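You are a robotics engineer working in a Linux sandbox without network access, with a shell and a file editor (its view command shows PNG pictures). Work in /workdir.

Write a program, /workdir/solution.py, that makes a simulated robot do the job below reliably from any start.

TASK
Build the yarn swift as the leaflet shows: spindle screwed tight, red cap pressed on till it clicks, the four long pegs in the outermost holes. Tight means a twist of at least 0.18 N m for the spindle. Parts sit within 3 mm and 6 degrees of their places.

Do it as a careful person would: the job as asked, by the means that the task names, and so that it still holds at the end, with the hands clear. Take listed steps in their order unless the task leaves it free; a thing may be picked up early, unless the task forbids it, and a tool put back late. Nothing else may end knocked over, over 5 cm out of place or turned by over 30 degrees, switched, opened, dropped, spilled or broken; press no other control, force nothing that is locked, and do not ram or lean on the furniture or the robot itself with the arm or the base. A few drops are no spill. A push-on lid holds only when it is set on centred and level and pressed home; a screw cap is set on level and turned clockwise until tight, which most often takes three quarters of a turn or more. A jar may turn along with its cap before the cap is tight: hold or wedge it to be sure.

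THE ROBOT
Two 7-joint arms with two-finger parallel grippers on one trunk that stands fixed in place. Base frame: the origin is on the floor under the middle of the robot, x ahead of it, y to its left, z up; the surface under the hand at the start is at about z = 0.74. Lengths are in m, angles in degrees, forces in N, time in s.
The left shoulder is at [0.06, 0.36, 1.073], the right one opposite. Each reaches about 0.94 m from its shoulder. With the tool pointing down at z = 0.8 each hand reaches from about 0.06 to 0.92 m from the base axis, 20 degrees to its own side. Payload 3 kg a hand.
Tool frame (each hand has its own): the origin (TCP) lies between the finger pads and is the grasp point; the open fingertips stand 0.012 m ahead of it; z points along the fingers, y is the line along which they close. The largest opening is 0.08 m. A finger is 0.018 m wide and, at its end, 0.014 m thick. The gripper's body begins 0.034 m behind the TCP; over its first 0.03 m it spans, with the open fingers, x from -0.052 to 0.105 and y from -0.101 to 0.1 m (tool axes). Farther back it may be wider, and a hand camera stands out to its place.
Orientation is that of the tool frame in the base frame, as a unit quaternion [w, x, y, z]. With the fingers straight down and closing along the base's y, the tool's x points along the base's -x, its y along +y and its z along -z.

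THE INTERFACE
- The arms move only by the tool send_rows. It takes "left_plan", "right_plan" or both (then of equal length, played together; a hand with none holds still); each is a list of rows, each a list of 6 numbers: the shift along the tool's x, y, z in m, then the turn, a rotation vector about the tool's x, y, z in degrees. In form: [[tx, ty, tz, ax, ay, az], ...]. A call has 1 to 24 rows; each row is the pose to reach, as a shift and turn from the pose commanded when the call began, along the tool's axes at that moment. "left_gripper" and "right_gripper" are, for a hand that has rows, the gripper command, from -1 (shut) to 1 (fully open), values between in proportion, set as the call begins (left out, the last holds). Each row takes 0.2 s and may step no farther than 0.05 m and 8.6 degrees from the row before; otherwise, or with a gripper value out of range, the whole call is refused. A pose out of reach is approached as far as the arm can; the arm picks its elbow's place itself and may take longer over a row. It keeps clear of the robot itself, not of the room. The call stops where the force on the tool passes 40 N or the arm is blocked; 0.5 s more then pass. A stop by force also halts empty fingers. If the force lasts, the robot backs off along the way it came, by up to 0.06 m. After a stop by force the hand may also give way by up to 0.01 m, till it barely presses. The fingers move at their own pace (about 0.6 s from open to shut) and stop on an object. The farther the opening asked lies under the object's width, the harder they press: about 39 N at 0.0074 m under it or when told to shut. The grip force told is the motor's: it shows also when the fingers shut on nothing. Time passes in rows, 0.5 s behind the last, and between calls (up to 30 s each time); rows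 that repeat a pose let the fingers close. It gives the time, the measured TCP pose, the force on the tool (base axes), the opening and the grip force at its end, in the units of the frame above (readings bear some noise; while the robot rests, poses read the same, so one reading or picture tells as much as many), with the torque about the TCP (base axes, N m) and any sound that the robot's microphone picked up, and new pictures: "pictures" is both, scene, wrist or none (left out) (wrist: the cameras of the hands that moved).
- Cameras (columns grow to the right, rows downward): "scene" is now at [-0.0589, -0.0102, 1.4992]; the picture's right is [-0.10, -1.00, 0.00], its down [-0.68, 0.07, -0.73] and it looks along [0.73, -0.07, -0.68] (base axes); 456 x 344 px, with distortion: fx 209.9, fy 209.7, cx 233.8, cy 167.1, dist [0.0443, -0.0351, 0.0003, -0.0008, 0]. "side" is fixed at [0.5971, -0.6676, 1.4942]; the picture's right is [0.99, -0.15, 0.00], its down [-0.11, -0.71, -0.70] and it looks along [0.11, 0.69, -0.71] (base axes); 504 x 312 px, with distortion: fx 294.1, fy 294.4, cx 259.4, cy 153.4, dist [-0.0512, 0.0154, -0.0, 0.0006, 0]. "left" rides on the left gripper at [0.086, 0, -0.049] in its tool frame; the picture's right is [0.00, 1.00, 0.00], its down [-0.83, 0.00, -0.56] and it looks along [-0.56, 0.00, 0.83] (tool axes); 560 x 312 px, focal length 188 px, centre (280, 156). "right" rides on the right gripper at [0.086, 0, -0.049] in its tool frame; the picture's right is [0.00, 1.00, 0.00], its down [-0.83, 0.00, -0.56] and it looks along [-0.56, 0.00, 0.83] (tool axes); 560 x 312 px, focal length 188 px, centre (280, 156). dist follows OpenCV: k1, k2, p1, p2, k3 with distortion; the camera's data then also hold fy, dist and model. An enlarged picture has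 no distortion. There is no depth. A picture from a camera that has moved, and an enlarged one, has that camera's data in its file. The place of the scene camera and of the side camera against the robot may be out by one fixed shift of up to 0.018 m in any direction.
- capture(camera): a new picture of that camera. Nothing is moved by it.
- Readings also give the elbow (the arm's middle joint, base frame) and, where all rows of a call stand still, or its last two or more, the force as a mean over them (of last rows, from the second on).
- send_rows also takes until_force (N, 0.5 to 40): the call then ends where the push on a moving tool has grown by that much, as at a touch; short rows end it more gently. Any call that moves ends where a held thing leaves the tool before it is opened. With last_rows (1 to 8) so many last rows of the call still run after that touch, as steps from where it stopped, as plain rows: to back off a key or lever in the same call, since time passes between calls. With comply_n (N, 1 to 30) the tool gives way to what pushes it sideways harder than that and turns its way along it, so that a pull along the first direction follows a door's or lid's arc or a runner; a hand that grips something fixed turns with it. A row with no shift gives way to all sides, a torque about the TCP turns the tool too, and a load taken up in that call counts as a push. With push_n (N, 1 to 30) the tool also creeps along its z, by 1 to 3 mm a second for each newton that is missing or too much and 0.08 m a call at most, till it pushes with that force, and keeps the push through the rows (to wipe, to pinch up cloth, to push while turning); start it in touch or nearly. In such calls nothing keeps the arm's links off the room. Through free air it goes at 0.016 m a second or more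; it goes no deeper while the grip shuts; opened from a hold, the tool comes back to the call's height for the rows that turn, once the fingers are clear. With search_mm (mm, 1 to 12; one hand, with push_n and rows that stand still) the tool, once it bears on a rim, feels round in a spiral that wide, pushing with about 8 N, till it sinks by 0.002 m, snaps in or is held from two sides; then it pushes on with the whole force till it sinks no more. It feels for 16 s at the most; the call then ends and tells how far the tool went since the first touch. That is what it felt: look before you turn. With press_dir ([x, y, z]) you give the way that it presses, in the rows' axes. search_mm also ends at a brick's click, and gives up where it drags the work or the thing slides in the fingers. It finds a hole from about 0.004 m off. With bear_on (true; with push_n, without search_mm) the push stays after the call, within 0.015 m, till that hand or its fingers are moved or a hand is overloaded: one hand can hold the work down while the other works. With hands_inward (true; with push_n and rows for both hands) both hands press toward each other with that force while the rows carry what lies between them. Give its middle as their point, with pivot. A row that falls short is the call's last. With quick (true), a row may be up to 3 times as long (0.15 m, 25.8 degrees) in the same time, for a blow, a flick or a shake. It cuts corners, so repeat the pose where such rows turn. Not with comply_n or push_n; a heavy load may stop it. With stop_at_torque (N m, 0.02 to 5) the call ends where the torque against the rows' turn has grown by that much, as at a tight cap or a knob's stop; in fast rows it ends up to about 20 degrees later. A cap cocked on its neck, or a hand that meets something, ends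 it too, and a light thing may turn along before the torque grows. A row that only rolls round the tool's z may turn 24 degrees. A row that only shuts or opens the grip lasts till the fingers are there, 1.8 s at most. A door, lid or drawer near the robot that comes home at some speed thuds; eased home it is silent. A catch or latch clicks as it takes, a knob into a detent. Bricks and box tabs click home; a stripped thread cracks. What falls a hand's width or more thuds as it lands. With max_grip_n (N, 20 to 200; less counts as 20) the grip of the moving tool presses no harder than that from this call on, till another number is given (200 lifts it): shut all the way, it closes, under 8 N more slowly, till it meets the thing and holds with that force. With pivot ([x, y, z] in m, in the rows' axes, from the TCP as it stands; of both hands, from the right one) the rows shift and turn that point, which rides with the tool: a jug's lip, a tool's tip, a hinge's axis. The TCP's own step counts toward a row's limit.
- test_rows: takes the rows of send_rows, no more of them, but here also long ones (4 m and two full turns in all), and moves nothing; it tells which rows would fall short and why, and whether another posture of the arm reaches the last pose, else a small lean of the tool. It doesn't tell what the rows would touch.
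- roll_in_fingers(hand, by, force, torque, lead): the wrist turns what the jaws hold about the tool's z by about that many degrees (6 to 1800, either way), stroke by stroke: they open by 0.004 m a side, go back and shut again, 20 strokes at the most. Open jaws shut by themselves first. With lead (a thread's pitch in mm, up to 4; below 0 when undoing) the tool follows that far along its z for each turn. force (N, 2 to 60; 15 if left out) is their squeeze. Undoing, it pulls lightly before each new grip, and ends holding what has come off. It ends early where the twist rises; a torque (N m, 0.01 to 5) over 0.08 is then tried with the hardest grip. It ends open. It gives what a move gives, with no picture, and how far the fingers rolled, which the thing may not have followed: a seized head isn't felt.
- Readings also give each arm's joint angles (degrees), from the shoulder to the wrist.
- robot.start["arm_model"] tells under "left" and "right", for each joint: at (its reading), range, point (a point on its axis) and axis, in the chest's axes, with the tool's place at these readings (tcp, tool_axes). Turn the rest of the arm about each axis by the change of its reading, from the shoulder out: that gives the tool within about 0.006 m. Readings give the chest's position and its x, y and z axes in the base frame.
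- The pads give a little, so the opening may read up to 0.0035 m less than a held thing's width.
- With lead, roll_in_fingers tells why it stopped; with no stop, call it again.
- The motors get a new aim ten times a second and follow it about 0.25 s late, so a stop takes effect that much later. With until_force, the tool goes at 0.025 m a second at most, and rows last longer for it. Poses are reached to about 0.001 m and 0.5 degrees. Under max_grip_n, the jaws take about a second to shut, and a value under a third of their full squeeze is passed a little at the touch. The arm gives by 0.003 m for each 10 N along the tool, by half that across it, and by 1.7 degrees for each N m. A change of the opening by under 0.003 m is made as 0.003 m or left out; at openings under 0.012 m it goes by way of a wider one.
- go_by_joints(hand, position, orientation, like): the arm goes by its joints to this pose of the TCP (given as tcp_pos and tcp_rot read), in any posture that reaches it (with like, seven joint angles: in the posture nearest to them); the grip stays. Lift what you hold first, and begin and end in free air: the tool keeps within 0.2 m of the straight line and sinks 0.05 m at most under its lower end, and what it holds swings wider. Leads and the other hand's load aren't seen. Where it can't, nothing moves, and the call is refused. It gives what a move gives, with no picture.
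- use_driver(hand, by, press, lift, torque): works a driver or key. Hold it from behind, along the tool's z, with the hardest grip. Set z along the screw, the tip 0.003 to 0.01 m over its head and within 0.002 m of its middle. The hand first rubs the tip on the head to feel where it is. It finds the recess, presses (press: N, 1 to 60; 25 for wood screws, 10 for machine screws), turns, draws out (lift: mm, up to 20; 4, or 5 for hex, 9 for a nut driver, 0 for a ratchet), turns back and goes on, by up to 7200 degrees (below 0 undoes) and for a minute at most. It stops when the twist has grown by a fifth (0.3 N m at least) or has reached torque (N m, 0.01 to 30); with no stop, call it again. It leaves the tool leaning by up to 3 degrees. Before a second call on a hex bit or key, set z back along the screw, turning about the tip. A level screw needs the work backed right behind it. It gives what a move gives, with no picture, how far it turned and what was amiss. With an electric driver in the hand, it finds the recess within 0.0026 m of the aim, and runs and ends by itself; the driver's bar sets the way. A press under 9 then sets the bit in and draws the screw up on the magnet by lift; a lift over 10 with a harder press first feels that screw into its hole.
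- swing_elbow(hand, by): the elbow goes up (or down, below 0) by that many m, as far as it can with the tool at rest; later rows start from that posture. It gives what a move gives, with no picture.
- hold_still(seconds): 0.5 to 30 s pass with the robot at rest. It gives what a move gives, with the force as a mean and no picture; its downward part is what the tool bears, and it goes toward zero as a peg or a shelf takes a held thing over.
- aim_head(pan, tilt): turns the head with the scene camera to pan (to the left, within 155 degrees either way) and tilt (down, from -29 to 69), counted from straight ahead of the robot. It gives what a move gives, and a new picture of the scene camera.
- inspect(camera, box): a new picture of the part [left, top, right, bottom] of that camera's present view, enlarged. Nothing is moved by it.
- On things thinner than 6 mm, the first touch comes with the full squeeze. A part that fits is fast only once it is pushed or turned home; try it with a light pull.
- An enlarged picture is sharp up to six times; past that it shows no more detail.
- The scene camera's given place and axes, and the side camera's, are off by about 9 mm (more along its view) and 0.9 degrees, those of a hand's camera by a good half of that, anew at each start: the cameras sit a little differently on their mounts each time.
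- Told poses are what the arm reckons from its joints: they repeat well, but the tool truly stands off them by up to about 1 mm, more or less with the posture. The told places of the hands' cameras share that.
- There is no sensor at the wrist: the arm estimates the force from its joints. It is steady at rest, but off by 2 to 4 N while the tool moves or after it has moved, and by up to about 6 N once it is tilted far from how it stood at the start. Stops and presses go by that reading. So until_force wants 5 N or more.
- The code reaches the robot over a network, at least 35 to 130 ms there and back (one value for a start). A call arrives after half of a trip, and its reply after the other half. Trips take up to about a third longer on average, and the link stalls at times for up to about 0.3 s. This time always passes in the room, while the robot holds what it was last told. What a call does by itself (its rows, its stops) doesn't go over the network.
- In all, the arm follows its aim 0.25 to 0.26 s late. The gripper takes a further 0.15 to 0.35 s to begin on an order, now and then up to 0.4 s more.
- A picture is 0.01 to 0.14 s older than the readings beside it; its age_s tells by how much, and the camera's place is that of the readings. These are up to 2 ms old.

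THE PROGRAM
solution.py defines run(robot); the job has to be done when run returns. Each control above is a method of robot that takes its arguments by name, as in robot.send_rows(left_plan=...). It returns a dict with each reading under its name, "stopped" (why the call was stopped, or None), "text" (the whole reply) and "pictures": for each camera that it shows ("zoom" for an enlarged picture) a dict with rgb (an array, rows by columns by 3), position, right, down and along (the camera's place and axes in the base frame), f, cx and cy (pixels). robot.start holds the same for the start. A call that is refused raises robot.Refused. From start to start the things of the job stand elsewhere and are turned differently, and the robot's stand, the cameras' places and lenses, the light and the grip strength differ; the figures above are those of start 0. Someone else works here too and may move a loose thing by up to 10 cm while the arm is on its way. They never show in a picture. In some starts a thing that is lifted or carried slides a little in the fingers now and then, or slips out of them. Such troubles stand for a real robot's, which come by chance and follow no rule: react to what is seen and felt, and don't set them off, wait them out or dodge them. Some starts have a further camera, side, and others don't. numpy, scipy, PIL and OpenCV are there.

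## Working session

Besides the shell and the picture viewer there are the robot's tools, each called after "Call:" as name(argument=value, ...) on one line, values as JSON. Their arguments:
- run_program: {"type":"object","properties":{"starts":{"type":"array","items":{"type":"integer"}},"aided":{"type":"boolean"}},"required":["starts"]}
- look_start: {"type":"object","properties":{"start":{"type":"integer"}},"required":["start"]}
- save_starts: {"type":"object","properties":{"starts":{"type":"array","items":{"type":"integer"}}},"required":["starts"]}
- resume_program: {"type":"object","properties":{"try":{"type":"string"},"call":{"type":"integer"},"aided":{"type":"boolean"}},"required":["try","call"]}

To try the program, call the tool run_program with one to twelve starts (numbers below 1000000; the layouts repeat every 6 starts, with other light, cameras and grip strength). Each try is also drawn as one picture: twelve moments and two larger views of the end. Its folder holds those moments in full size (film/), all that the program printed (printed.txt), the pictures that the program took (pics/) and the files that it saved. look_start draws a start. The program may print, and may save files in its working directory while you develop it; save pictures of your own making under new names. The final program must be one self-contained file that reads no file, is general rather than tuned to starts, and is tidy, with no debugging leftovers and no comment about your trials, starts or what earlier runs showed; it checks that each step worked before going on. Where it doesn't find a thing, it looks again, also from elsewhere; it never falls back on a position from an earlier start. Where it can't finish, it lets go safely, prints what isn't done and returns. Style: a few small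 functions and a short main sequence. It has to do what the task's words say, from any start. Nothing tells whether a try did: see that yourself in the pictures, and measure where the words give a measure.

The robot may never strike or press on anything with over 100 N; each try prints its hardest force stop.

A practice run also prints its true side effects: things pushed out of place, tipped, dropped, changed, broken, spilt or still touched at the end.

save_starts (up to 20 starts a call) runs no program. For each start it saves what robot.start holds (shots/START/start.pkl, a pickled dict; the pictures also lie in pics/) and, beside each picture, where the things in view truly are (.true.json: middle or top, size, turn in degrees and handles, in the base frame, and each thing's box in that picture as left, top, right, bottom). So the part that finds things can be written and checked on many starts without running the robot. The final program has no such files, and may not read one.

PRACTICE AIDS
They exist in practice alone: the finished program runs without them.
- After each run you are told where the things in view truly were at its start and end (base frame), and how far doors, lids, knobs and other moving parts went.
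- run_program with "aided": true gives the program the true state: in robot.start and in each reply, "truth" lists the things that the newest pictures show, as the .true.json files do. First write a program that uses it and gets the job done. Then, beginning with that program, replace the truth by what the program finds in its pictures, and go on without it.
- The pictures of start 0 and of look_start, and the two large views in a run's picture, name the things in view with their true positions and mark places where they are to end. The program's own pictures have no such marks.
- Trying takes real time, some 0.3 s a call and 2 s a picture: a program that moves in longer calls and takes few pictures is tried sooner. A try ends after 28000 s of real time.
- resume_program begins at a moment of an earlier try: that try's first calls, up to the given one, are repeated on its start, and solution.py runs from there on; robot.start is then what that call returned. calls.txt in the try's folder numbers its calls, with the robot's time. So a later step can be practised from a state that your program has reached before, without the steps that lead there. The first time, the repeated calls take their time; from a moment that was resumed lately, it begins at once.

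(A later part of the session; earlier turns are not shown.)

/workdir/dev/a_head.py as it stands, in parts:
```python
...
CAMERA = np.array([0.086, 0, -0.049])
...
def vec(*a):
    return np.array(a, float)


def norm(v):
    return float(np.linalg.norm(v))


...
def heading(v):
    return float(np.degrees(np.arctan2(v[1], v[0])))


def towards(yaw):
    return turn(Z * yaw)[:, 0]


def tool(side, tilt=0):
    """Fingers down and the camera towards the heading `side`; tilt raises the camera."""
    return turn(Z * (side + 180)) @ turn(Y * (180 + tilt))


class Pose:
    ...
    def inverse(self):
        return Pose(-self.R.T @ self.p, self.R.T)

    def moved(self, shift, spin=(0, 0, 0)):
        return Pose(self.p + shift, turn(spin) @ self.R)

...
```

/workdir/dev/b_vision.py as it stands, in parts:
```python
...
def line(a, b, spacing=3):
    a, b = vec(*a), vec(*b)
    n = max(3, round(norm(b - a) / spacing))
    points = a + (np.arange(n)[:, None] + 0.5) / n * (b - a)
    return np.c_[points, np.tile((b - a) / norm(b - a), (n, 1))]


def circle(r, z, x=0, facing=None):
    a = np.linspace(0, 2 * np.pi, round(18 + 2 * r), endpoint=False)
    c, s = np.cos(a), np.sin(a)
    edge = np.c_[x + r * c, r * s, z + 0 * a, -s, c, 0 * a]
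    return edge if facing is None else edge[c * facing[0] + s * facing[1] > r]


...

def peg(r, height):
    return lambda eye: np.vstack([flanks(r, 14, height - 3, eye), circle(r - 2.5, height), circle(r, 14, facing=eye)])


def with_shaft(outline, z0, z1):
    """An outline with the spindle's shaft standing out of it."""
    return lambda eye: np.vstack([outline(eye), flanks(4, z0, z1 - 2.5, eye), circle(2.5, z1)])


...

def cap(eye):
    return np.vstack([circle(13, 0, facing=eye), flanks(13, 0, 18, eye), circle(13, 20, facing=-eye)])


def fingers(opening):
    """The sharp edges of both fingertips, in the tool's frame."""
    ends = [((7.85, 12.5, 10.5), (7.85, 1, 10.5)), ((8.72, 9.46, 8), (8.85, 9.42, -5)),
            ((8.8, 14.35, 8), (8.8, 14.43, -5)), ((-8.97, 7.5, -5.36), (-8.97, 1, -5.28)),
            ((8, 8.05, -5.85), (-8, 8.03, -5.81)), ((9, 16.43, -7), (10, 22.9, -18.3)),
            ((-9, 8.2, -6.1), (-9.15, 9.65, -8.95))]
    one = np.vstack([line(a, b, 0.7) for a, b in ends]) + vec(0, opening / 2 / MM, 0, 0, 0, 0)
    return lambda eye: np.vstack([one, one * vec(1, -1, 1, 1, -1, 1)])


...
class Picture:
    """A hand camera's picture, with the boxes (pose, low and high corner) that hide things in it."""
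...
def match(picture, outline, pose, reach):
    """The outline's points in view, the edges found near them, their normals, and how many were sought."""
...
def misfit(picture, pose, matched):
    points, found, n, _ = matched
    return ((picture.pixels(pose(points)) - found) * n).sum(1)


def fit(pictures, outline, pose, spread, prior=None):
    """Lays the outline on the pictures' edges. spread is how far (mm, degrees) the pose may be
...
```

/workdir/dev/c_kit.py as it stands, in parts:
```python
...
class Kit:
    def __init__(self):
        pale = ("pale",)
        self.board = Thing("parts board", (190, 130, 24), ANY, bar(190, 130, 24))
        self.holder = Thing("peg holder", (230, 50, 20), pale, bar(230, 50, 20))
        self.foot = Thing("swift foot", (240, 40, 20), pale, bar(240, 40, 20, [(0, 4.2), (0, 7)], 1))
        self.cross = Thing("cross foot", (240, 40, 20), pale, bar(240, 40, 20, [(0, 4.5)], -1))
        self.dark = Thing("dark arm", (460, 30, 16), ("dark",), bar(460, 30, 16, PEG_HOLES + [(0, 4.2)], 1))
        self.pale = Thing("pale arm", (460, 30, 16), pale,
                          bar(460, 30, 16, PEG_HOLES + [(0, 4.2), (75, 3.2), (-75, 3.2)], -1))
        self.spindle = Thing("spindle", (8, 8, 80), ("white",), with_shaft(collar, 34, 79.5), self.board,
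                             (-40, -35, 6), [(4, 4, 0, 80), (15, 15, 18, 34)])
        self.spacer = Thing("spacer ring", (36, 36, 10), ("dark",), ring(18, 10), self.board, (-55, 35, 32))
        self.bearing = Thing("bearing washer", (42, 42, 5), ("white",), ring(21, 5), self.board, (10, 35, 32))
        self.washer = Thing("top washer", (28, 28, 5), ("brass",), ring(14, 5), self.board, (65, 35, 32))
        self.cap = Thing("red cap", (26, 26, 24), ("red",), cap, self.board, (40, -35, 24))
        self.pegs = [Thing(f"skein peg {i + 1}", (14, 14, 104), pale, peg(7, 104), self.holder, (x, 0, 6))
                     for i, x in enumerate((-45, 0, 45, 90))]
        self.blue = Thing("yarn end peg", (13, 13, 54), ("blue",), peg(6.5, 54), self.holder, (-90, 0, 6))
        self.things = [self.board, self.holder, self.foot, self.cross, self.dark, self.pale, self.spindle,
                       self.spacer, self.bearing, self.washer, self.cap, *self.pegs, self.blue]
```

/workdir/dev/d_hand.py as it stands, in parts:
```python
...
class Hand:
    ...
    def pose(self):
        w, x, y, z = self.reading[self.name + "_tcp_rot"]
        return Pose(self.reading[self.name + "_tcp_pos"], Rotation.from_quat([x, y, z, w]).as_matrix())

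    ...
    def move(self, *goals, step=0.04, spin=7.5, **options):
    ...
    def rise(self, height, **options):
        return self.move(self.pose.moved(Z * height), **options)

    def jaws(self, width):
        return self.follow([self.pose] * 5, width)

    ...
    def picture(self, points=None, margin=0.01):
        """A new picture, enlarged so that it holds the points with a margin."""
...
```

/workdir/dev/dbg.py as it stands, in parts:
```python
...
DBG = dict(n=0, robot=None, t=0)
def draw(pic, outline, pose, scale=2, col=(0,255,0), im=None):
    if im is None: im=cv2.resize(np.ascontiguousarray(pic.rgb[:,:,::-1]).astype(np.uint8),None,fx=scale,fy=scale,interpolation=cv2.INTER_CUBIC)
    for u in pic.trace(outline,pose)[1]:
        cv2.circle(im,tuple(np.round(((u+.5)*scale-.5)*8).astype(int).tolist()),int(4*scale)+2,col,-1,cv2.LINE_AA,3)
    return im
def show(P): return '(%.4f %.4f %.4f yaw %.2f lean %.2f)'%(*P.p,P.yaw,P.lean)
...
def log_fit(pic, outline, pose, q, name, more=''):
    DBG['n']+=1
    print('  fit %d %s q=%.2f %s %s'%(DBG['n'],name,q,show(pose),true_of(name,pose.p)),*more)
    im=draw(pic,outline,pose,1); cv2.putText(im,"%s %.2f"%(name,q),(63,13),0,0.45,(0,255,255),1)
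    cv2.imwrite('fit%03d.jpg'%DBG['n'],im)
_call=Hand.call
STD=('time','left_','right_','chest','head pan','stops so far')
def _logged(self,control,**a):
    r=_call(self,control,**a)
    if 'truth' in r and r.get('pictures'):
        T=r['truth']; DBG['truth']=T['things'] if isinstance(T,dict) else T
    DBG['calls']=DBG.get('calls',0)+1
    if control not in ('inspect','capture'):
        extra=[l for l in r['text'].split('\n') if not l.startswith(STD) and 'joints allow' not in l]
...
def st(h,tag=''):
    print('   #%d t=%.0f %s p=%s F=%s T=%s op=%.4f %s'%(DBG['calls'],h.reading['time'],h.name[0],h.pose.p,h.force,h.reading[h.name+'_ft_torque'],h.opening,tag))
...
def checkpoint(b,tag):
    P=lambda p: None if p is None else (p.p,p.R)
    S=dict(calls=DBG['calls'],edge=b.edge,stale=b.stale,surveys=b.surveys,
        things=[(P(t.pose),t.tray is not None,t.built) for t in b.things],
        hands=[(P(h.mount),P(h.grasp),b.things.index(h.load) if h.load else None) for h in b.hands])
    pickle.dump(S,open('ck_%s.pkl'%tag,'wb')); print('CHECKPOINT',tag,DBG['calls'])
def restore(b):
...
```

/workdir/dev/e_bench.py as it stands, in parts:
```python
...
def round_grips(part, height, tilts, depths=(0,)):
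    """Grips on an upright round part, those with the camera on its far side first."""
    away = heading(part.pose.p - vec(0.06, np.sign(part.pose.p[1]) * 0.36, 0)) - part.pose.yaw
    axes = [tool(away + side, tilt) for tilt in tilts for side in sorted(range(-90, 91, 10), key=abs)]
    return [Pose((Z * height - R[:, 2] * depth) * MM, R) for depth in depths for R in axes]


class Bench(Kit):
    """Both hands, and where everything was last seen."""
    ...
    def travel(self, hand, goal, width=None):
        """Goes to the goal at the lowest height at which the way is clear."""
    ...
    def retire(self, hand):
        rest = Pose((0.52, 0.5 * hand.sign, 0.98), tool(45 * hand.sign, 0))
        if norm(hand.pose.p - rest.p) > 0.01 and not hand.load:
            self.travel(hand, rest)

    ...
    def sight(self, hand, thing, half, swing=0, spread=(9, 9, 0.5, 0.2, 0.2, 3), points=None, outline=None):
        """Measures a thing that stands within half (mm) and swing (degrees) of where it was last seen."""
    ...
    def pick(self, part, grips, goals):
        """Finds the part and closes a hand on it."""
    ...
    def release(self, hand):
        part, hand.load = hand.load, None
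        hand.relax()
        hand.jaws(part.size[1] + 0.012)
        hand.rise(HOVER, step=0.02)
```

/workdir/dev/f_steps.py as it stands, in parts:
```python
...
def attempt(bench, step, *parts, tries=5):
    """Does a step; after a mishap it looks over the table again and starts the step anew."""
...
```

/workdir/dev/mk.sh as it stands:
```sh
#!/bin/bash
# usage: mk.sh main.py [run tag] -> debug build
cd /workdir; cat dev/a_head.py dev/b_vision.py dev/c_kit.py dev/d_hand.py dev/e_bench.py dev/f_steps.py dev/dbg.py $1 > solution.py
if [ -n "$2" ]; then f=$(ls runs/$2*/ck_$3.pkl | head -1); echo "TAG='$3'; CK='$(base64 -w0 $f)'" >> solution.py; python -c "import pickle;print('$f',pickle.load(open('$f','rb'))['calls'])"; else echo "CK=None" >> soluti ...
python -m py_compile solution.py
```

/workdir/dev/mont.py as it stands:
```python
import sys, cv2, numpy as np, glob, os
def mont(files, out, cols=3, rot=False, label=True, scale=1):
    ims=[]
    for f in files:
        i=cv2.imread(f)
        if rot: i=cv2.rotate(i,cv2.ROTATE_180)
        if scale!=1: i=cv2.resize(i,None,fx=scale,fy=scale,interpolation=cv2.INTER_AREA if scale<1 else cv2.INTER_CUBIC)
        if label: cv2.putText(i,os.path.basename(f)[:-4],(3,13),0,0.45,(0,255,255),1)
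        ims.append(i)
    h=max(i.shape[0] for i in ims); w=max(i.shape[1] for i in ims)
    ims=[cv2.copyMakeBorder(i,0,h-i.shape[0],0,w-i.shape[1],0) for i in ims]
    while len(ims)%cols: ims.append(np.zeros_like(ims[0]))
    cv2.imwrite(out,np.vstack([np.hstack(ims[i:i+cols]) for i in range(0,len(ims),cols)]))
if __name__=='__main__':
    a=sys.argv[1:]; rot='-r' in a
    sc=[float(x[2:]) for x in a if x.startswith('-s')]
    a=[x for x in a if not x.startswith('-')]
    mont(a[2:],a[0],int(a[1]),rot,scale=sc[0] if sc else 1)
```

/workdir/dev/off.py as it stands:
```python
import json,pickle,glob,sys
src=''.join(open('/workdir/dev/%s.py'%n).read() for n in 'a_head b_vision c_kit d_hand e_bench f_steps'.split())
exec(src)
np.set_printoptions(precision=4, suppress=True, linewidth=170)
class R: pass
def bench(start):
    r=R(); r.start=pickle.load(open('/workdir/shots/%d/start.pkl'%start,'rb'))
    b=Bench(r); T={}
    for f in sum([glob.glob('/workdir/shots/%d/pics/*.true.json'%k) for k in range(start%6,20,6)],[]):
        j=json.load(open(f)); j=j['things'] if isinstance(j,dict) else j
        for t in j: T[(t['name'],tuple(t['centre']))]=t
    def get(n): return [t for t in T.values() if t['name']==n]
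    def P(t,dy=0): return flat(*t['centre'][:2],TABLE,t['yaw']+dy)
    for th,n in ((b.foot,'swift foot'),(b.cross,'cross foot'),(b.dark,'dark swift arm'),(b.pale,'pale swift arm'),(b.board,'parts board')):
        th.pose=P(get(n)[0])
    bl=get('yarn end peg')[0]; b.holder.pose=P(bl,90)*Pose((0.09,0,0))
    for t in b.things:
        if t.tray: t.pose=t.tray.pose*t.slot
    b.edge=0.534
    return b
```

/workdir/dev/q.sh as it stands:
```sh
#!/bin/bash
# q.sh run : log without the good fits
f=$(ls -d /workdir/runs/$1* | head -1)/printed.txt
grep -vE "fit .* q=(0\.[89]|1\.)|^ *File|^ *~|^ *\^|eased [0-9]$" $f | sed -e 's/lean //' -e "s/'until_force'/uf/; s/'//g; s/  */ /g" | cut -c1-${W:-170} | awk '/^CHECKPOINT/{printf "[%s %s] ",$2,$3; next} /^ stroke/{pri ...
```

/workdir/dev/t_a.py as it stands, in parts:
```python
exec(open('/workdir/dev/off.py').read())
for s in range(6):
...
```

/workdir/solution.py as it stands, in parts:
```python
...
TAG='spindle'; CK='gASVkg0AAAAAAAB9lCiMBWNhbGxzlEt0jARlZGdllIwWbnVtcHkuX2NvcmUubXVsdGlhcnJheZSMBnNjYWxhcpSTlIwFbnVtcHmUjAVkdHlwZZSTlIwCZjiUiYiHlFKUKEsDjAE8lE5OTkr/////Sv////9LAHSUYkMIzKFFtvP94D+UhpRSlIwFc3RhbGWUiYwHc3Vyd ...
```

View /workdir/runs/035_start4/film.png

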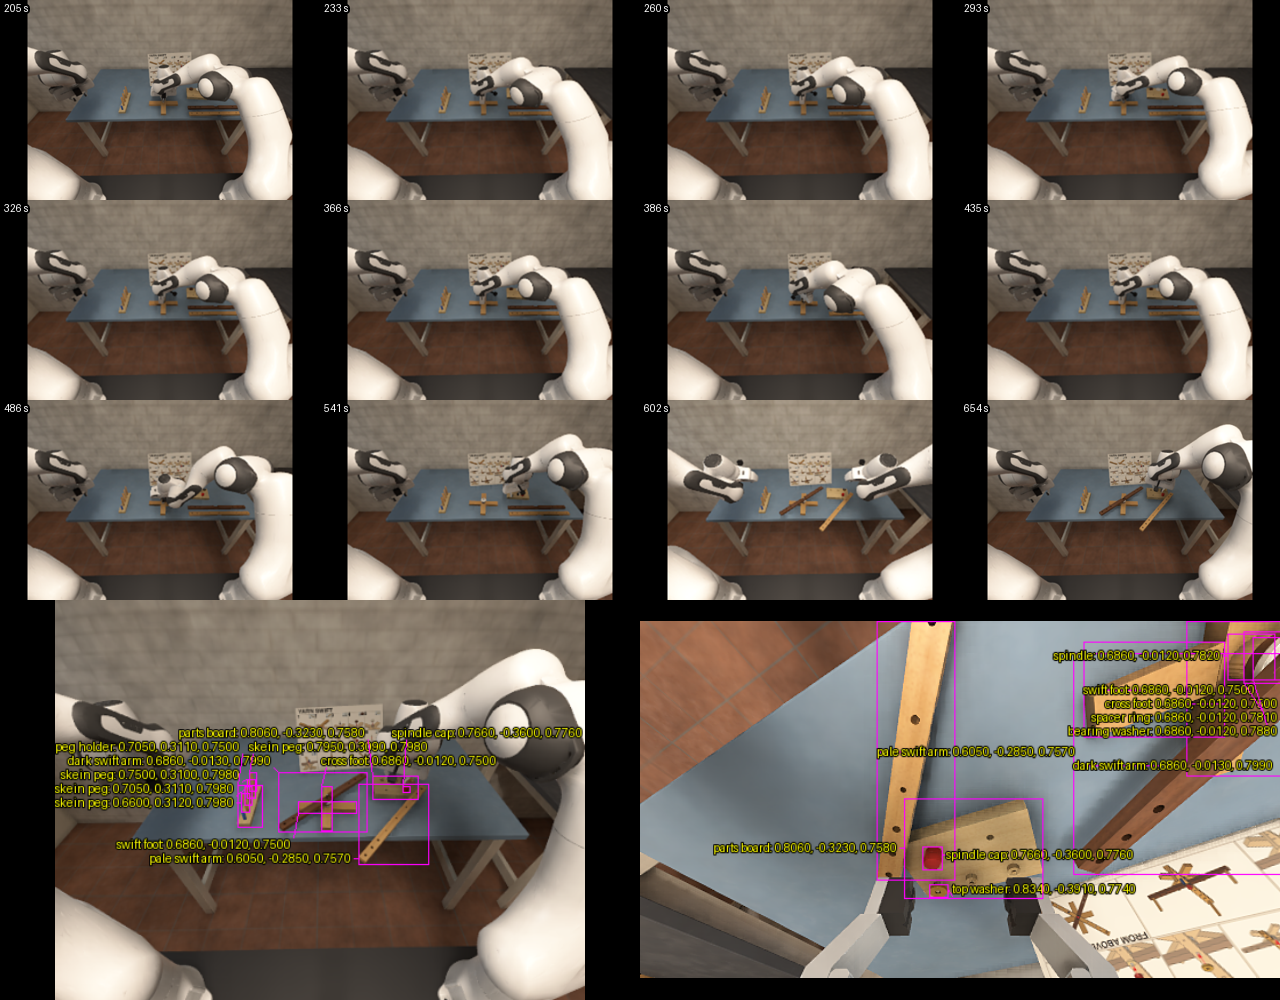

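```bash
cd /workdir; cat > dev/m3.py <<'E'
def run(robot):
    b=Bench(robot)
    steps=[('prep',Bench.prepare),('p1',park,b.pale),('p2',park,b.dark),('foot',set_foot),('cross',cross_feet),('spindle',set_spindle),('tight',screw_spindle),
      ('spacer',stack_ring,b.spacer,b.spindle,36),('bearing',stack_ring,b.bearing,b.spacer,46),('dark',stack_arm,b.dark,b.bearing,b.foot,45),('pale',stack_arm,b.pale,b.dark,b.dark,90),
      ('washer',stack_ring,b.washer,b.pale,67),('cap',press_cap)]
    if CK:
        restore(b); steps=steps[[s[0] for s in steps].index(TAG)+1:]
    try:
        for tag,step,*a in steps:
            if tag=='prep': step(b)
            else: attempt(b,step,*a,tries=3)
            checkpoint(b,tag)
    except Trouble as t:
        print('FAILED',tag,t)
    print('\n'*300+'.'*1200)
E
dev/mk.sh dev/m3.py
```

```text
(no output)
```

Call:
run_program(starts=[0,2], aided=true)

```text
start 0: the program ran to its end; ended at 784 s after 431 calls; force stops 0; side effects: none; picture: runs/036_start0/film.png
truly, at the start (base frame, m): swift foot middle [0.806, -0.067, 0.75], turned -117.0 degrees; cross foot middle [0.804, 0.177, 0.75], turned 2.0 degrees; spacer ring middle [0.867, -0.288, 0.777], turned -92.0 degrees; bearing washer middle [0.865, -0.353, 0.774], turned -92.0 degrees; top washer middle [0.864, -0.408, 0.774], turned -92.0 degrees; dark swift arm middle [0.678, -0.097, 0.748], turned -90.0 degrees; pale swift arm middle [0.594, -0.103, 0.748], turned -88.0 degrees; skein peg middle [0.757, 0.283, 0.798], turned -87.0 degrees; skein peg middle [0.802, 0.285, 0.798], turned -87.0 degrees; skein peg middle [0.847, 0.287, 0.798], turned -87.0 degrees; skein peg middle [0.892, 0.289, 0.798], turned -87.0 degrees; yarn end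 peg middle [0.712, 0.281, 0.773], turned -87.0 degrees; spindle middle [0.796, -0.301, 0.786], turned -92.0 degrees; spindle cap middle [0.794, -0.381, 0.776], turned -92.0 degrees; peg holder middle [0.802, 0.285, 0.75], turned -87.0 degrees; parts board middle [0.83, -0.342, 0.758], turned -92.0 degrees
truly, at the end (base frame, m): swift foot middle [0.685, -0.021, 0.75], turned -102.0 degrees; cross foot middle [0.685, -0.02, 0.75], turned -12.0 degrees; spacer ring middle [0.685, -0.021, 0.781], turned -96.0 degrees; bearing washer middle [0.685, -0.021, 0.788], turned -102.0 degrees; top washer middle [0.685, -0.02, 0.809], turned -94.0 degrees; dark swift arm middle [0.685, -0.021, 0.799], turned -57.0 degrees; pale swift arm middle [0.685, -0.021, 0.799], turned 34.0 degrees; skein peg middle [0.757, 0.283, 0.798], turned -87.0 degrees; skein peg middle [0.802, 0.285, 0.798], turned -87.0 degrees; skein peg middle [0.847, 0.287, 0.798], turned -87.0 degrees; skein peg middle [0.892, 0.289, 0.798], turned -87.0 degrees; yarn end peg middle [0.712, 0.281, 0.773], turned -87.0 degrees; spindle middle [0.685, -0.021, 0.782], turned -111.0 degrees; spindle cap middle [0.794, -0.381, 0.776], turned -92.0 degrees; parts board middle [0.83, -0.342, 0.758], turned -92.0 degrees; peg holder middle [0.802, 0.285, 0.75], turned -87.0 degrees
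ap q=0.35 (0.7955 -0.3818 0.7637 yaw -91.27 lean 0.05) true [0.794, -0.381] bot 0.764 yaw -92.0 tilt 0
press_cap: the red cap is not seen where it should be
  fit 68 parts board q=0.82 (0.8316 -0.3442 0.7400 yaw -91.14 lean 0.11)  0.82
  fit 69 peg holder q=0.89 (0.8028 0.2859 0.7400 yaw 2.40 lean 0.03) true [0.802, 0.285] bot 0.740 yaw -87.0 tilt 0 0.89
  fit 70 red cap q=0.40 (0.7957 -0.3825 0.7641 yaw -91.14 lean 0.11) true [0.794, -0.381] bot 0.764 yaw -92.0 tilt 0
press_cap: the red cap is not seen where it should be
  fit 71 parts board q=0.89 (0.8307 -0.3437 0.7401 yaw -91.12 lean 0.10) true [0.83, -0.342] bot 0.740 yaw -92.0 tilt 0 0.89
  fit 72 peg holder q=0.72 (0.8024 0.2854 0.7400 yaw 2.42 lean 0.02) true [0.802, 0.285] bot 0.740 yaw -87.0 tilt 0 0.72
  fit 73 red cap q=0.39 (0.7959 -0.3821 0.7644 yaw -91.12 lean 0.10) true [0.794, -0.381] bot 0.764 yaw -92.0 tilt 0
press_cap: the red cap is not seen where it should be
FAILED cap the red cap is not seen where it should be












































































































































































































































































































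................................................................................................................................................................................................................................................................................................................................................................................................................................................................................................................................................................................................................................................................................................................................................................................................................................................................................................................................................................................................................................................................................................................................................................................................................................................

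start 2: the program ran to its end; ended at 669 s after 359 calls; force stops 0; side effects: none; picture: runs/036_start2/film.png
truly, at the start (base frame, m): swift foot middle [0.833, -0.005, 0.75], turned -64.0 degrees; cross foot middle [0.805, 0.184, 0.75], turned 7.0 degrees; spacer ring middle [0.837, -0.251, 0.777], turned -79.0 degrees; bearing washer middle [0.849, -0.314, 0.774], turned -79.0 degrees; top washer middle [0.86, -0.368, 0.774], turned -79.0 degrees; dark swift arm middle [0.666, -0.098, 0.748], turned -86.0 degrees; pale swift arm middle [0.592, -0.12, 0.748], turned -92.0 degrees; skein peg middle [0.767, 0.305, 0.798], turned -56.0 degrees; skein peg middle [0.804, 0.33, 0.798], turned -56.0 degrees; skein peg middle [0.842, 0.355, 0.798], turned -56.0 degrees; skein peg middle [0.879, 0.38, 0.798], turned -56.0 degrees; yarn end peg middle [0.729, 0.28, 0.773], turned -56.0 degrees; spindle middle [0.771, -0.278, 0.786], turned -79.0 degrees; spindle cap middle [0.786, -0.357, 0.776], turned -79.0 degrees; parts board middle [0.813, -0.311, 0.758], turned -79.0 degrees
truly, at the end (base frame, m): swift foot middle [0.685, -0.023, 0.75], turned -114.0 degrees; cross foot middle [0.685, -0.023, 0.75], turned -24.0 degrees; spacer ring middle [0.686, -0.023, 0.781], turned -79.0 degrees; bearing washer middle [0.685, -0.023, 0.788], turned -83.0 degrees; top washer middle [0.685, -0.023, 0.809], turned -84.0 degrees; dark swift arm middle [0.685, -0.023, 0.799], turned -69.0 degrees; pale swift arm middle [0.685, -0.023, 0.799], turned 21.0 degrees; skein peg middle [0.767, 0.305, 0.798], turned -56.0 degrees; skein peg middle [0.804, 0.33, 0.798], turned -56.0 degrees; skein peg middle [0.842, 0.355, 0.798], turned -56.0 degrees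; skein peg middle [0.879, 0.38, 0.798], turned -56.0 degrees; yarn end peg middle [0.729, 0.28, 0.773], turned -56.0 degrees; spindle middle [0.685, -0.023, 0.782], turned -109.0 degrees; spindle cap middle [0.786, -0.357, 0.776], turned -79.0 degrees; parts board middle [0.813, -0.311, 0.758], turned -79.0 degrees; peg holder middle [0.804, 0.33, 0.75], turned -56.0 degrees
 0.10) true [0.786, -0.357] bot 0.764 yaw -79.0 tilt 0
press_cap: the red cap is not seen where it should be
  fit 58 parts board q=0.95 (0.8125 -0.3113 0.7398 yaw -79.21 lean 0.04) true [0.813, -0.311] bot 0.740 yaw -79.0 tilt 0 0.95
  fit 59 peg holder q=0.89 (0.8051 0.3319 0.7400 yaw 33.24 lean 0.02) true [0.804, 0.33] bot 0.740 yaw -56.0 tilt 0 0.89
  fit 60 red cap q=0.45 (0.7875 -0.3572 0.7638 yaw -79.21 lean 0.04) true [0.786, -0.357] bot 0.764 yaw -79.0 tilt 0
press_cap: the red cap is not seen where it should be
  fit 61 parts board q=0.92 (0.8131 -0.3103 0.7398 yaw -79.16 lean 0.10) true [0.813, -0.311] bot 0.740 yaw -79.0 tilt 0 0.92
  fit 62 peg holder q=0.92 (0.8066 0.3317 0.7400 yaw 33.40 lean 0.02) true [0.804, 0.33] bot 0.740 yaw -56.0 tilt 0 0.92
  fit 63 red cap q=0.39 (0.7870 -0.3568 0.7635 yaw -79.15 lean 0.10) true [0.786, -0.357] bot 0.764 yaw -79.0 tilt 0
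press_cap: the red cap is not seen where it should be
FAILED cap the red cap is not seen where it should be












































































































































































































































































































................................................................................................................................................................................................................................................................................................................................................................................................................................................................................................................................................................................................................................................................................................................................................................................................................................................................................................................................................................................................................................................................................................................................................................................................................................................
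```

```bash
cd /workdir; sed -i "s/print('\\\\n'\*300+'.'\*1200)/print(' '*1300+'.')/" dev/m3.py; tail -2 dev/m3.py; sed -i 's/| cut -c1-${W:-170}/| grep -vE "^[ .]*$" | cut -c1-${W:-170}/' dev/q.sh; dev/q.sh 036_start0 | head -14; dev/q.sh 036_start2 | head -6; python dev/mont.py pics/a.png 2 runs/036_start0/fit06{5,6,7}.jpg runs/036_start2/fit057.jpg
```

```text
        print('FAILED',tag,t)
    print(' '*1300+'.')
[prep 10]  fit 1 parts board q=0.78 (0.8313 -0.3442 0.7401 yaw 88.91 0.10) true [0.83, -0.342] bot 0.740 yaw -92.0 tilt 0 0.78
 fit 6 peg holder q=0.72 (0.8022 0.2867 0.7400 yaw 2.51 0.02) true [0.802, 0.285] bot 0.740 yaw -87.0 tilt 0 0.72
[p1 37] [p2 53] [foot 67] [cross 101]  fit 30 held spindle q=0.78 (0.6581 -0.0243 0.7709 yaw -90.01 0.48) true [0.658, -0.025] bot 0.770 yaw -96.0 tilt 1
 fit 31 cross foot q=0.77 (0.6832 -0.0213 0.7402 yaw 0.05 0.05) true [0.683, -0.021] bot 0.740 yaw -1.0 tilt 0
[spindle 122] s0.9 s1.1 s0.9 s1.2 s1.1 s1.1 s1.0 s0.7 s3.4  feet turned 10.0 sunk 2.5 twist 0.47
 fit 34 spindle q=0.76 (0.6830 -0.0213 0.7414 yaw -0.00 0.81) true [0.684, -0.021] bot 0.742 yaw -111.0 tilt 0
[tight 225] [spacer 248] [bearing 272] [dark 298] stack_arm: the pale arm slipped out of the fingers
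 fit 53 pale arm q=0.78 (0.5743 -0.4435 0.7401 yaw 89.91 0.10) true [0.574, -0.44] bot 0.740 yaw -90.0 tilt 0 0.78
 not eased [-0.0842 -0.2865 7.3789] 4.6
stack_arm: the pale arm does not go down
[pale 387] [washer 410]  fit 67 red cap q=0.35 (0.7955 -0.3818 0.7637 yaw -91.27 0.05) true [0.794, -0.381] bot 0.764 yaw -92.0 tilt 0
press_cap: the red cap is not seen where it should be
 fit 70 red cap q=0.40 (0.7957 -0.3825 0.7641 yaw -91.14 0.11) true [0.794, -0.381] bot 0.764 yaw -92.0 tilt 0
press_cap: the red cap is not seen where it should be
[prep 10] [p1 36] [p2 50] [foot 67] [cross 85]  fit 27 held spindle q=0.79 (0.6582 -0.0240 0.7698 yaw -79.90 0.24) true [0.658, -0.024] bot 0.770 yaw -79.0 tilt 1
[spindle 107] s0.9 s0.9 s0.7 s0.8 s0.9 s0.5 s1.0 s1.1 s5.5  feet turned 12.8 sunk 3.2 twist 0.37
[tight 203]  fit 35 spindle q=0.73 (0.6862 -0.0258 0.7417 yaw -0.01 0.07) true [0.686, -0.026] bot 0.742 yaw -109.0 tilt 0
[spacer 226] [bearing 252] [dark 280]  #300 t=575 r p=[ 0.7127 -0.0128 0.8272] F=[-2.2 -0.7 -0.9] T=[0.15, -0.31, 0.11] op=0.0297 {uf: 8} [stopped in row 5 (right hand): touch]
 eased 10
[pale 315] [washer 339]  fit 57 red cap q=0.47 (0.7872 -0.3574 0.7636 yaw -79.27 0.10) true [0.786, -0.357] bot 0.764 yaw -79.0 tilt 0
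```

View /workdir/pics/a.png

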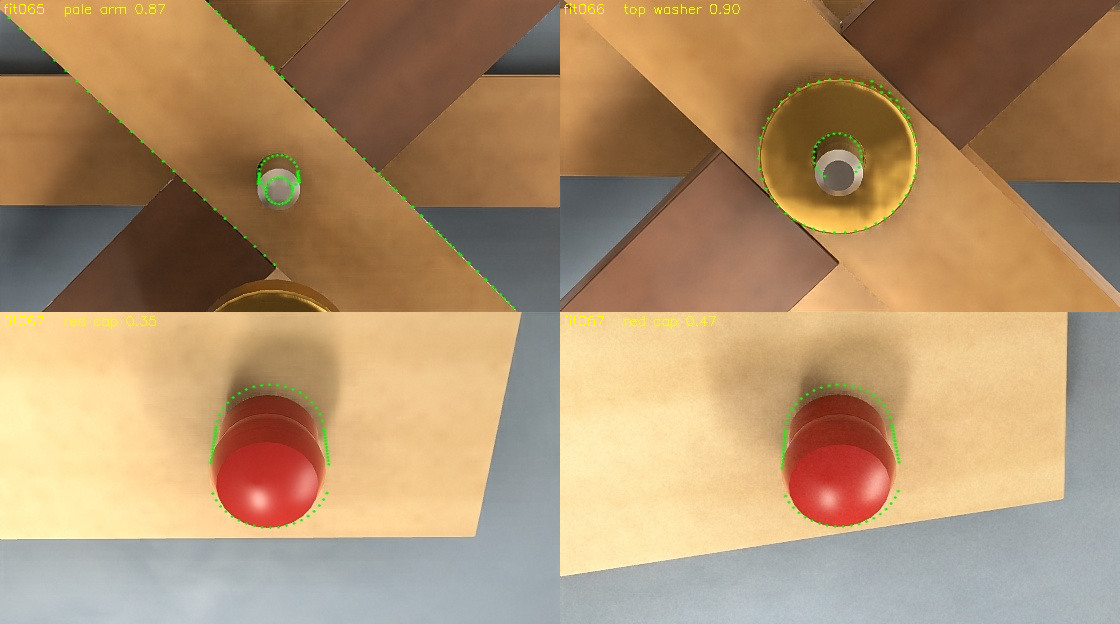

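```bash
cd /workdir; grep -n -B6 -A12 "slipped" runs/036_start0/printed.txt | cut -c1-150; sed -n 299,312p runs/036_start0/calls.txt | tr '\n' ';'; echo; sed -n 287,300p runs/035_start4/calls.txt | tr '\n' ';'; tail -3 runs/035_start4/calls.txt
```

```text
70-  fit 48 bearing washer q=0.88 (0.6846 -0.0203 0.7855 yaw -89.95 lean 0.36) true [0.685, -0.02] bot 0.786 yaw -102.0 tilt 0
71-   eased 6
72-  fit 49 dark arm q=0.95 (0.6865 -0.0201 0.7896 yaw 123.40 lean 0.98) true [0.686, -0.02] bot 0.791 yaw -57.0 tilt 0
73-CHECKPOINT dark 298
74-  fit 50 pale arm q=1.00 (0.5746 -0.4402 0.7401 yaw 89.91 lean 0.07) true [0.575, -0.44] bot 0.740 yaw -91.0 tilt 0
75-  fit 51 held pale arm q=0.99 (0.5744 -0.4402 0.7399 yaw 89.88 lean 0.13) true [0.575, -0.44] bot 0.740 yaw -91.0 tilt 0
76:stack_arm: the pale arm slipped out of the fingers
77-  fit 52 parts board q=1.00 (0.8298 -0.3446 0.7398 yaw -91.27 lean 0.05) true [0.83, -0.342] bot 0.740 yaw -92.0 tilt 0 1.00
78-  fit 53 pale arm q=0.78 (0.5743 -0.4435 0.7401 yaw 89.91 lean 0.10) true [0.574, -0.44] bot 0.740 yaw -90.0 tilt 0 0.78
79-  fit 54 peg holder q=0.84 (0.8011 0.2866 0.7400 yaw 2.48 lean 0.02) true [0.802, 0.285] bot 0.740 yaw -87.0 tilt 0 0.84
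80-  fit 55 pale arm q=1.00 (0.5740 -0.4405 0.7400 yaw 90.27 lean 0.04) true [0.574, -0.44] bot 0.740 yaw -90.0 tilt 0
81-  fit 56 held pale arm q=0.99 (0.5734 -0.4405 0.7397 yaw 90.49 lean 0.06) true [0.574, -0.44] bot 0.740 yaw -90.0 tilt 0
82-  fit 57 held pale arm q=0.99 (0.7182 -0.0698 0.8309 yaw -146.54 lean 0.44) true [0.718, -0.07] bot 0.830 yaw 33.0 tilt 0
83-  fit 58 dark arm q=0.81 (0.6860 -0.0198 0.7902 yaw 123.26 lean 0.26) true [0.686, -0.02] bot 0.791 yaw -57.0 tilt 0
84-   eased 6
85-   not eased [-0.0842 -0.2865  7.3789] 4.6
86-stack_arm: the pale arm does not go down
87-  fit 59 held pale arm q=0.99 (0.7185 -0.0707 0.8321 yaw -146.84 lean 0.28) true [0.718, -0.07] bot 0.831 yaw 33.0 tilt 0
88-  fit 60 dark arm q=0.89 (0.6846 -0.0209 0.7901 yaw 123.49 lean 0.51) true [0.685, -0.021] bot 0.791 yaw -57.0 tilt 0
299 580.1 s send_rows;300 580.2 s inspect;301 581.8 s send_rows;302 584.0 s send_rows;303 585.0 s send_rows;304 586.0 s send_rows;305 588.0 s send_rows;306 588.0 s capture;307 589.4 s send_rows;308 593.6 s send_rows;309 597.6 s send_rows;310 601.6 s send_rows;311 605.8 s send_rows;312 605.8 s capture;
287 577.9 s send_rows;288 578.0 s inspect;289 579.6 s send_rows;290 581.8 s send_rows;291 582.8 s send_rows;292 584.8 s send_rows;293 584.9 s capture;294 588.3 s send_rows;295 593.1 s send_rows;296 597.9 s send_rows;297 602.0 s send_rows;298 602.1 s capture;299 602.2 s capture;300 602.9 s inspect;318 649.0 s send_rows
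319 653.6 s send_rows
320 653.6 s inspect
```

```bash
cd /workdir; ls runs/036_start0/pics | tail -22 | tr '\n' ' '; cat runs/036_start0/pics/$(ls runs/036_start0/pics | grep 'zoom.json' | tail -1) | tr -d ' \n' | cut -c1-600; ls dev
```

```text
462_zoom.json 462_zoom.png 465_right.json 465_right.png 466_left.json 466_left.png 467_zoom.json 467_zoom.png 468_zoom.json 468_zoom.png 471_zoom.json 471_zoom.png 475_right.json 475_right.png 476_left.json 476_left.png 477_zoom.json 477_zoom.png 478_zoom.json 478_zoom.png 481_zoom.json 481_zoom.png {"position":[0.8807,-0.3862,0.9054],"right":[-0.0313,-0.9995,-0.0051],"down":[-0.8273,0.0231,0.5613],"along":[-0.5609,0.0218,-0.8276],"f":644.1,"cx":274.9,"cy":185.1,"age_s":0.103}
a_head.py
b_vision.py
base.py
c_kit.py
d_hand.py
dbg.py
e_bench.py
f_steps.py
fing.pkl
kin.py
m1.py
m2.py
m3.py
m4.py
mk.sh
mont.py
mounts.pkl
off.py
p.sh
q.sh
show2.py
showlog.py
t_a.py
t_cal.py
t_cal2.py
t_cal3.py
t_col.py
t_dim.py
t_fing.py
t_fing2.py
t_fit.py
t_reach.py
t_surv.py
vis.py
```

```bash
cd /workdir; df -h /workdir | tail -1; python - <<'E'
p='dev/b_vision.py'; s=open(p).read()
a=s.index('def peg(r'); b=s.index('def with_shaft')
s=s[:a]+'''def turned(*profile):
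    """A solid of revolution about z, given by (radius, height) from the bottom up."""
    r, z = np.array([(0, profile[0][1]), *profile, (0, profile[-1][1])], float).T
    slopes = np.arctan2(-np.diff(r), np.diff(z))

    def outline(eye):
        edges, away = [], max(norm(eye[:2]), 1e-6)
        for i in range(1, len(slopes)):
            rim = circle(r[i], z[i])
            outward = rim[:, :2] @ eye[:2] / r[i] - r[i]
            a, b = (np.cos(s) * outward + np.sin(s) * (eye[2] - z[i]) > 0 for s in slopes[i - 1:i + 1])
            edges.append(rim[(a != b) | (a & (abs(slopes[i] - slopes[i - 1]) > 0.9))])
            cosine = (r[i] - np.tan(slopes[i]) * (eye[2] - z[i])) / away
            for s in (1, -1) if abs(cosine) < 1 else ():
                out = towards(heading(eye) + s * np.degrees(np.arccos(cosine)))
                edges.append(line(out * r[i] + Z * z[i], out * r[i + 1] + Z * z[i + 1], 2))
        edges = np.vstack(edges)
        rays = edges[:, None, :3] + np.arange(1, 50)[:, None] / 50 * (eye - edges[:, None, :3]) * 100 / norm(eye)
        inside = np.hypot(rays[..., 0], rays[..., 1]) < np.interp(rays[..., 2], z, r) - 0.2
        return edges[~inside.any(1)]
    return outline


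'''+s[b:]
a=s.index('def cap(eye'); b=s.index('def fingers')
s=s[:a]+s[b:]
open(p,'w').write(s)
p='dev/c_kit.py'; s=open(p).read()
s=s.replace('("red",), cap,','("red",), turned((11, 0), (11, 7), (13, 14), (11.7, 20), (7, 23), (3, 24)),')
s=s.replace('peg(7, 104)','turned((4.6, 0), (4.6, 14), (7, 14), (7, 100), (4.5, 104))').replace('peg(6.5, 54)','turned((3, 0), (3, 14), (6.5, 14), (6.5, 50), (4, 54))')
open(p,'w').write(s)
p='dev/dbg.py'; s=open(p).read()
s=s.replace("    cv2.imwrite('fit%03d.jpg'%DBG['n'],im)\n","""    cv2.imwrite('fit%03d.jpg'%DBG['n'],im)
    if q<0.75 or DBG.get('keep'): keep(pic,'fit%03d'%DBG['n'],pose)
def keep(pic,name,pose):
    P=lambda p:(p.p,p.R)
    pickle.dump(dict(png=cv2.imencode('.png',pic.rgb.astype(np.uint8))[1],f=pic.f,c=pic.centre+.5,tcp=P(pic.tcp),mount=P(pic.tcp.inverse()*pic.camera),screens=[(P(a),b,c) for a,b,c in pic.screens],pose=P(pose),truth=DBG.get('truth')),open(name+'.pkl','wb'))
def unkeep(f):
    d=pickle.load(open(f,'rb'))
    return Picture(dict(rgb=cv2.imdecode(d['png'],1),f=d['f'],cx=d['c'][0],cy=d['c'][1]),Pose(*d['tcp']),Pose(*d['mount']),[(Pose(*a),b,c) for a,b,c in d['screens']]),Pose(*d['pose']),d['truth']
""")
open(p,'w').write(s)
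p='dev/off.py'; s=open(p).read()
s=s.replace("e_bench f_steps'","e_bench f_steps dbg'")
open(p,'w').write(s)
E
cat > dev/m4.py <<'E'
def run(robot):
    b=Bench(robot); restore(b); DBG['keep']=1
    R,L=b.hands
    b.sight=lambda hand,thing,half,*a,**k: Bench.sight(b,hand,thing,half,*a,**k) if False else soft(b,hand,thing,half)
    for part,h,other in ((b.cap,17,L),(b.pegs[0],86,R),(b.blue,42,R)):
        b.check_load=lambda hand:None
        hand=b.pick(part,round_grips(part,h,(0,)),[part.pose])
        home=hand.pose
        hand.rise(0.03,step=0.005)
        b.travel(hand,Pose((0.62,-0.1*other.sign,0.97),tool(0 if hand is L else 0)))
        c=part.pose((0,0,part.size[2]/2))
        side=0
        Rt=tool(90*other.sign,-25)
        other.jaws(0.08)
        for eye in (c+vec(-0.12,0.17*other.sign,0.0),):
            Rt=tool(heading(eye-c),-25)
            other.move(Pose(eye-Rt@CAMERA,Rt))
            st(other)
            pic=other.picture(part.pose(part.hull),0.004)
            keep(pic,'side_'+part.name[:3],part.pose)
            cv2.imwrite('side_%s.jpg'%part.name[:3],draw(pic,part.outline,part.pose,2))
        b.retire(other)
        b.travel(hand,home.moved(Z*0.03)); hand.move(home,step=0.003,until_force=8); b.release(hand)
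    print(' '*1300+'.')
def soft(b,hand,thing,half):
    try: Bench.sight(b,hand,thing,half)
    except Lost: pass
E
dev/mk.sh dev/m4.py 036_start2 washer
```

```text
/dev/vda        252G  1.9G   80G   3% /
runs/036_start2/ck_washer.pkl 339
```

Call:
resume_program(try="runs/036_start2", call=339, aided=true)

```text
start 2: the program ran to its end; ended at 741 s after 46 calls; force stops 0; side effects: none; picture: runs/037_start2/film.png
truly, at the start (base frame, m): swift foot middle [0.833, -0.005, 0.75], turned -64.0 degrees; cross foot middle [0.805, 0.184, 0.75], turned 7.0 degrees; spacer ring middle [0.837, -0.251, 0.777], turned -79.0 degrees; bearing washer middle [0.849, -0.314, 0.774], turned -79.0 degrees; top washer middle [0.86, -0.368, 0.774], turned -79.0 degrees; dark swift arm middle [0.666, -0.098, 0.748], turned -86.0 degrees; pale swift arm middle [0.592, -0.12, 0.748], turned -92.0 degrees; skein peg middle [0.767, 0.305, 0.798], turned -56.0 degrees; skein peg middle [0.804, 0.33, 0.798], turned -56.0 degrees; skein peg middle [0.842, 0.355, 0.798], turned -56.0 degrees; skein peg middle [0.879, 0.38, 0.798], turned -56.0 degrees; yarn end peg middle [0.729, 0.28, 0.773], turned -56.0 degrees; spindle middle [0.771, -0.278, 0.786], turned -79.0 degrees; spindle cap middle [0.786, -0.357, 0.776], turned -79.0 degrees; parts board middle [0.813, -0.311, 0.758], turned -79.0 degrees
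truly, at the end (base frame, m): swift foot middle [0.685, -0.023, 0.75], turned -114.0 degrees; cross foot middle [0.685, -0.023, 0.75], turned -24.0 degrees; spacer ring middle [0.686, -0.023, 0.781], turned -79.0 degrees; bearing washer middle [0.685, -0.023, 0.788], turned -83.0 degrees; top washer middle [0.685, -0.023, 0.809], turned -84.0 degrees; dark swift arm middle [0.685, -0.023, 0.799], turned -69.0 degrees; pale swift arm middle [0.685, -0.023, 0.799], turned 21.0 degrees; skein peg middle [0.767, 0.306, 0.798], turned -58.0 degrees; skein peg middle [0.804, 0.33, 0.798], turned -57.0 degrees; skein peg middle [0.842, 0.355, 0.798], turned -57.0 degrees; skein peg middle [0.879, 0.38, 0.798], turned -57.0 degrees; yarn end peg middle [0.729, 0.281, 0.773], turned -58.0 degrees; spindle middle [0.685, -0.023, 0.782], turned -109.0 degrees; spindle cap middle [0.787, -0.357, 0.776], turned -79.0 degrees; peg holder middle [0.804, 0.33, 0.75], turned -57.0 degrees; parts board middle [0.813, -0.311, 0.758], turned -79.0 degrees
  fit 1 red cap q=0.57 (0.7868 -0.3575 0.7639 yaw -79.27 lean 0.04) true [0.786, -0.357] bot 0.764 yaw -79.0 tilt 0
   #348 t=648 l p=[ 0.5558 -0.0127  0.9585] F=[-0.2  1.8  0.1] T=[-0.18, -0.15, -0.05] op=0.0798 
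  fit 2 skein peg 1 q=0.87 (0.7671 0.3060 0.7456 yaw 31.30 lean 0.28) true [0.767, 0.305] bot 0.746 yaw -56.0 tilt 0
   #364 t=690 r p=[0.5549 0.0103 0.9259] F=[ 0.1 -1.1 -2.3] T=[0.34, -0.12, 0.07] op=0.0794 
  fit 3 yarn end peg q=0.97 (0.7297 0.2807 0.7462 yaw 33.37 lean 0.20) true [0.729, 0.28] bot 0.746 yaw -56.0 tilt 0
   #379 t=726 r p=[0.5546 0.0101 0.9452] F=[-1.3  0.5 -2.6] T=[0.18, -0.32, 0.02] op=0.0794 
                                                                                                                                                                                                                                                                                                                                                                                                                                                                                                                                                                                                                                                                                                                                                                                                                                                                                                                                                                                                                                                                                                                                                                                                                                                                                                                                                    .
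```

```bash
cd /workdir; python - <<'E'
import cv2,numpy as np
ims=[cv2.imread('runs/037_start2/side_%s.jpg'%n) for n in ('red','ske','yar')]
print([i.shape for i in ims])
cv2.imwrite('pics/a.png',np.hstack([i[:,340:780] for i in ims]))
E
```

```text
[(624, 1120, 3), (624, 1120, 3), (624, 1120, 3)]
```

View /workdir/pics/a.png

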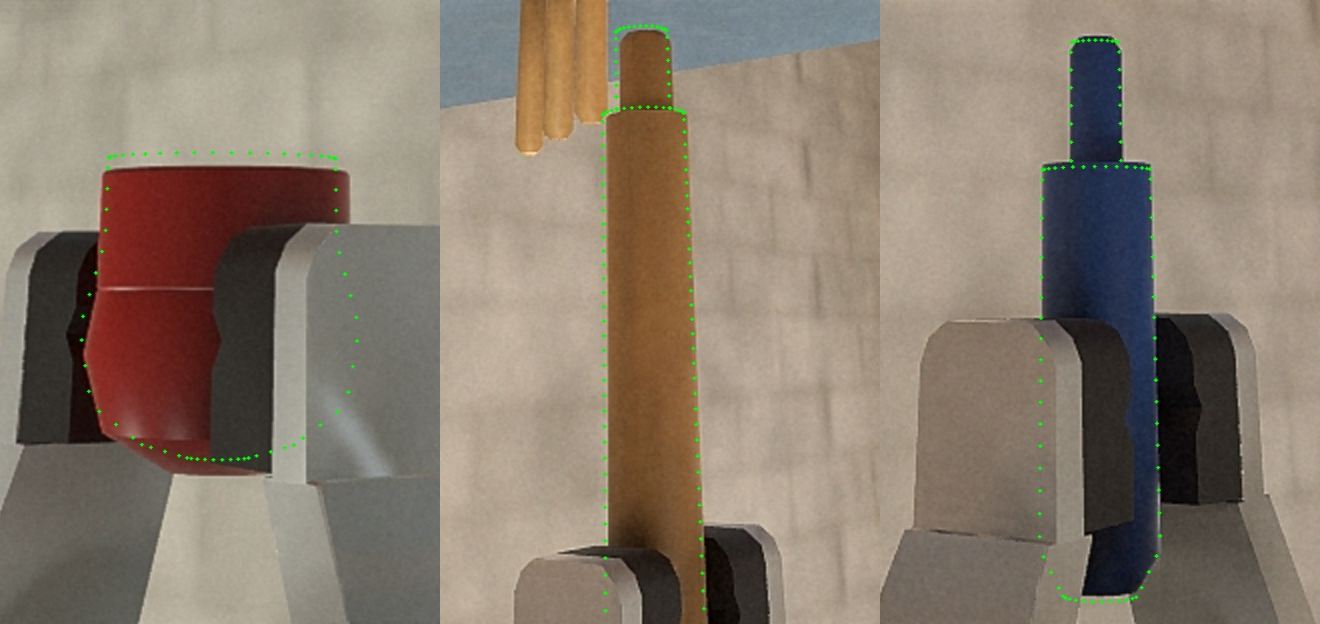

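```bash
cd /workdir; cat > dev/t_cap.py <<'E'
exec(open('/workdir/dev/off.py').read())
import itertools
A=unkeep('runs/037_start2/fit001.pkl'); B=unkeep('runs/037_start2/side_red.pkl')
def score(v):
    o=turned((v[0],0),(v[0],v[1]),(13,v[2]),(v[3],v[4]),(v[5],24))
    r=[]
    for pic,pose,_ in (A,B):
        p,q=fit([pic],o,pose,vec(9,9,2,.3,.3,3)); m=match(pic,o,p,3); e=np.abs(misfit(pic,p,m))
        r.append((np.exp(-e**2/0.8).sum()/m[3],q,p))
    return r,o
v=[11.8,9.6,15,11,21,5]
best=sum(x[0] for x in score(v)[0])
for step in (0.6,0.3,0.3,0.15):
    for i in range(6):
        for s in (1,-1):
            w=list(v); w[i]+=s*step*(2 if i in(1,2,4,5) else 1); sc=sum(x[0] for x in score(w)[0])
            if sc>best: best,v=sc,w
r,o=score(v); print(np.round(v,2),[(x[0],x[1],show(x[2])) for x in r])
cv2.imwrite('pics/a.png',np.hstack([draw(A[0],o,r[0][2])[:,340:780],draw(B[0],o,r[1][2])[:,340:780]]))
E
time python dev/t_cap.py
```

```text
[12.1   9.   14.4  11.15 21.    5.6 ] [(np.float64(0.8166417328029232), np.float64(0.953125), '(0.7847 -0.3572 0.7620 yaw -79.27 lean 0.09)'), (np.float64(0.5271270599898346), np.float64(0.639344262295082), '(0.6223 -0.1067 0.9549 yaw -78.74 lean 0.61)')]
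real	0m3.462s
user	0m3.365s
sys	0m0.124s
```

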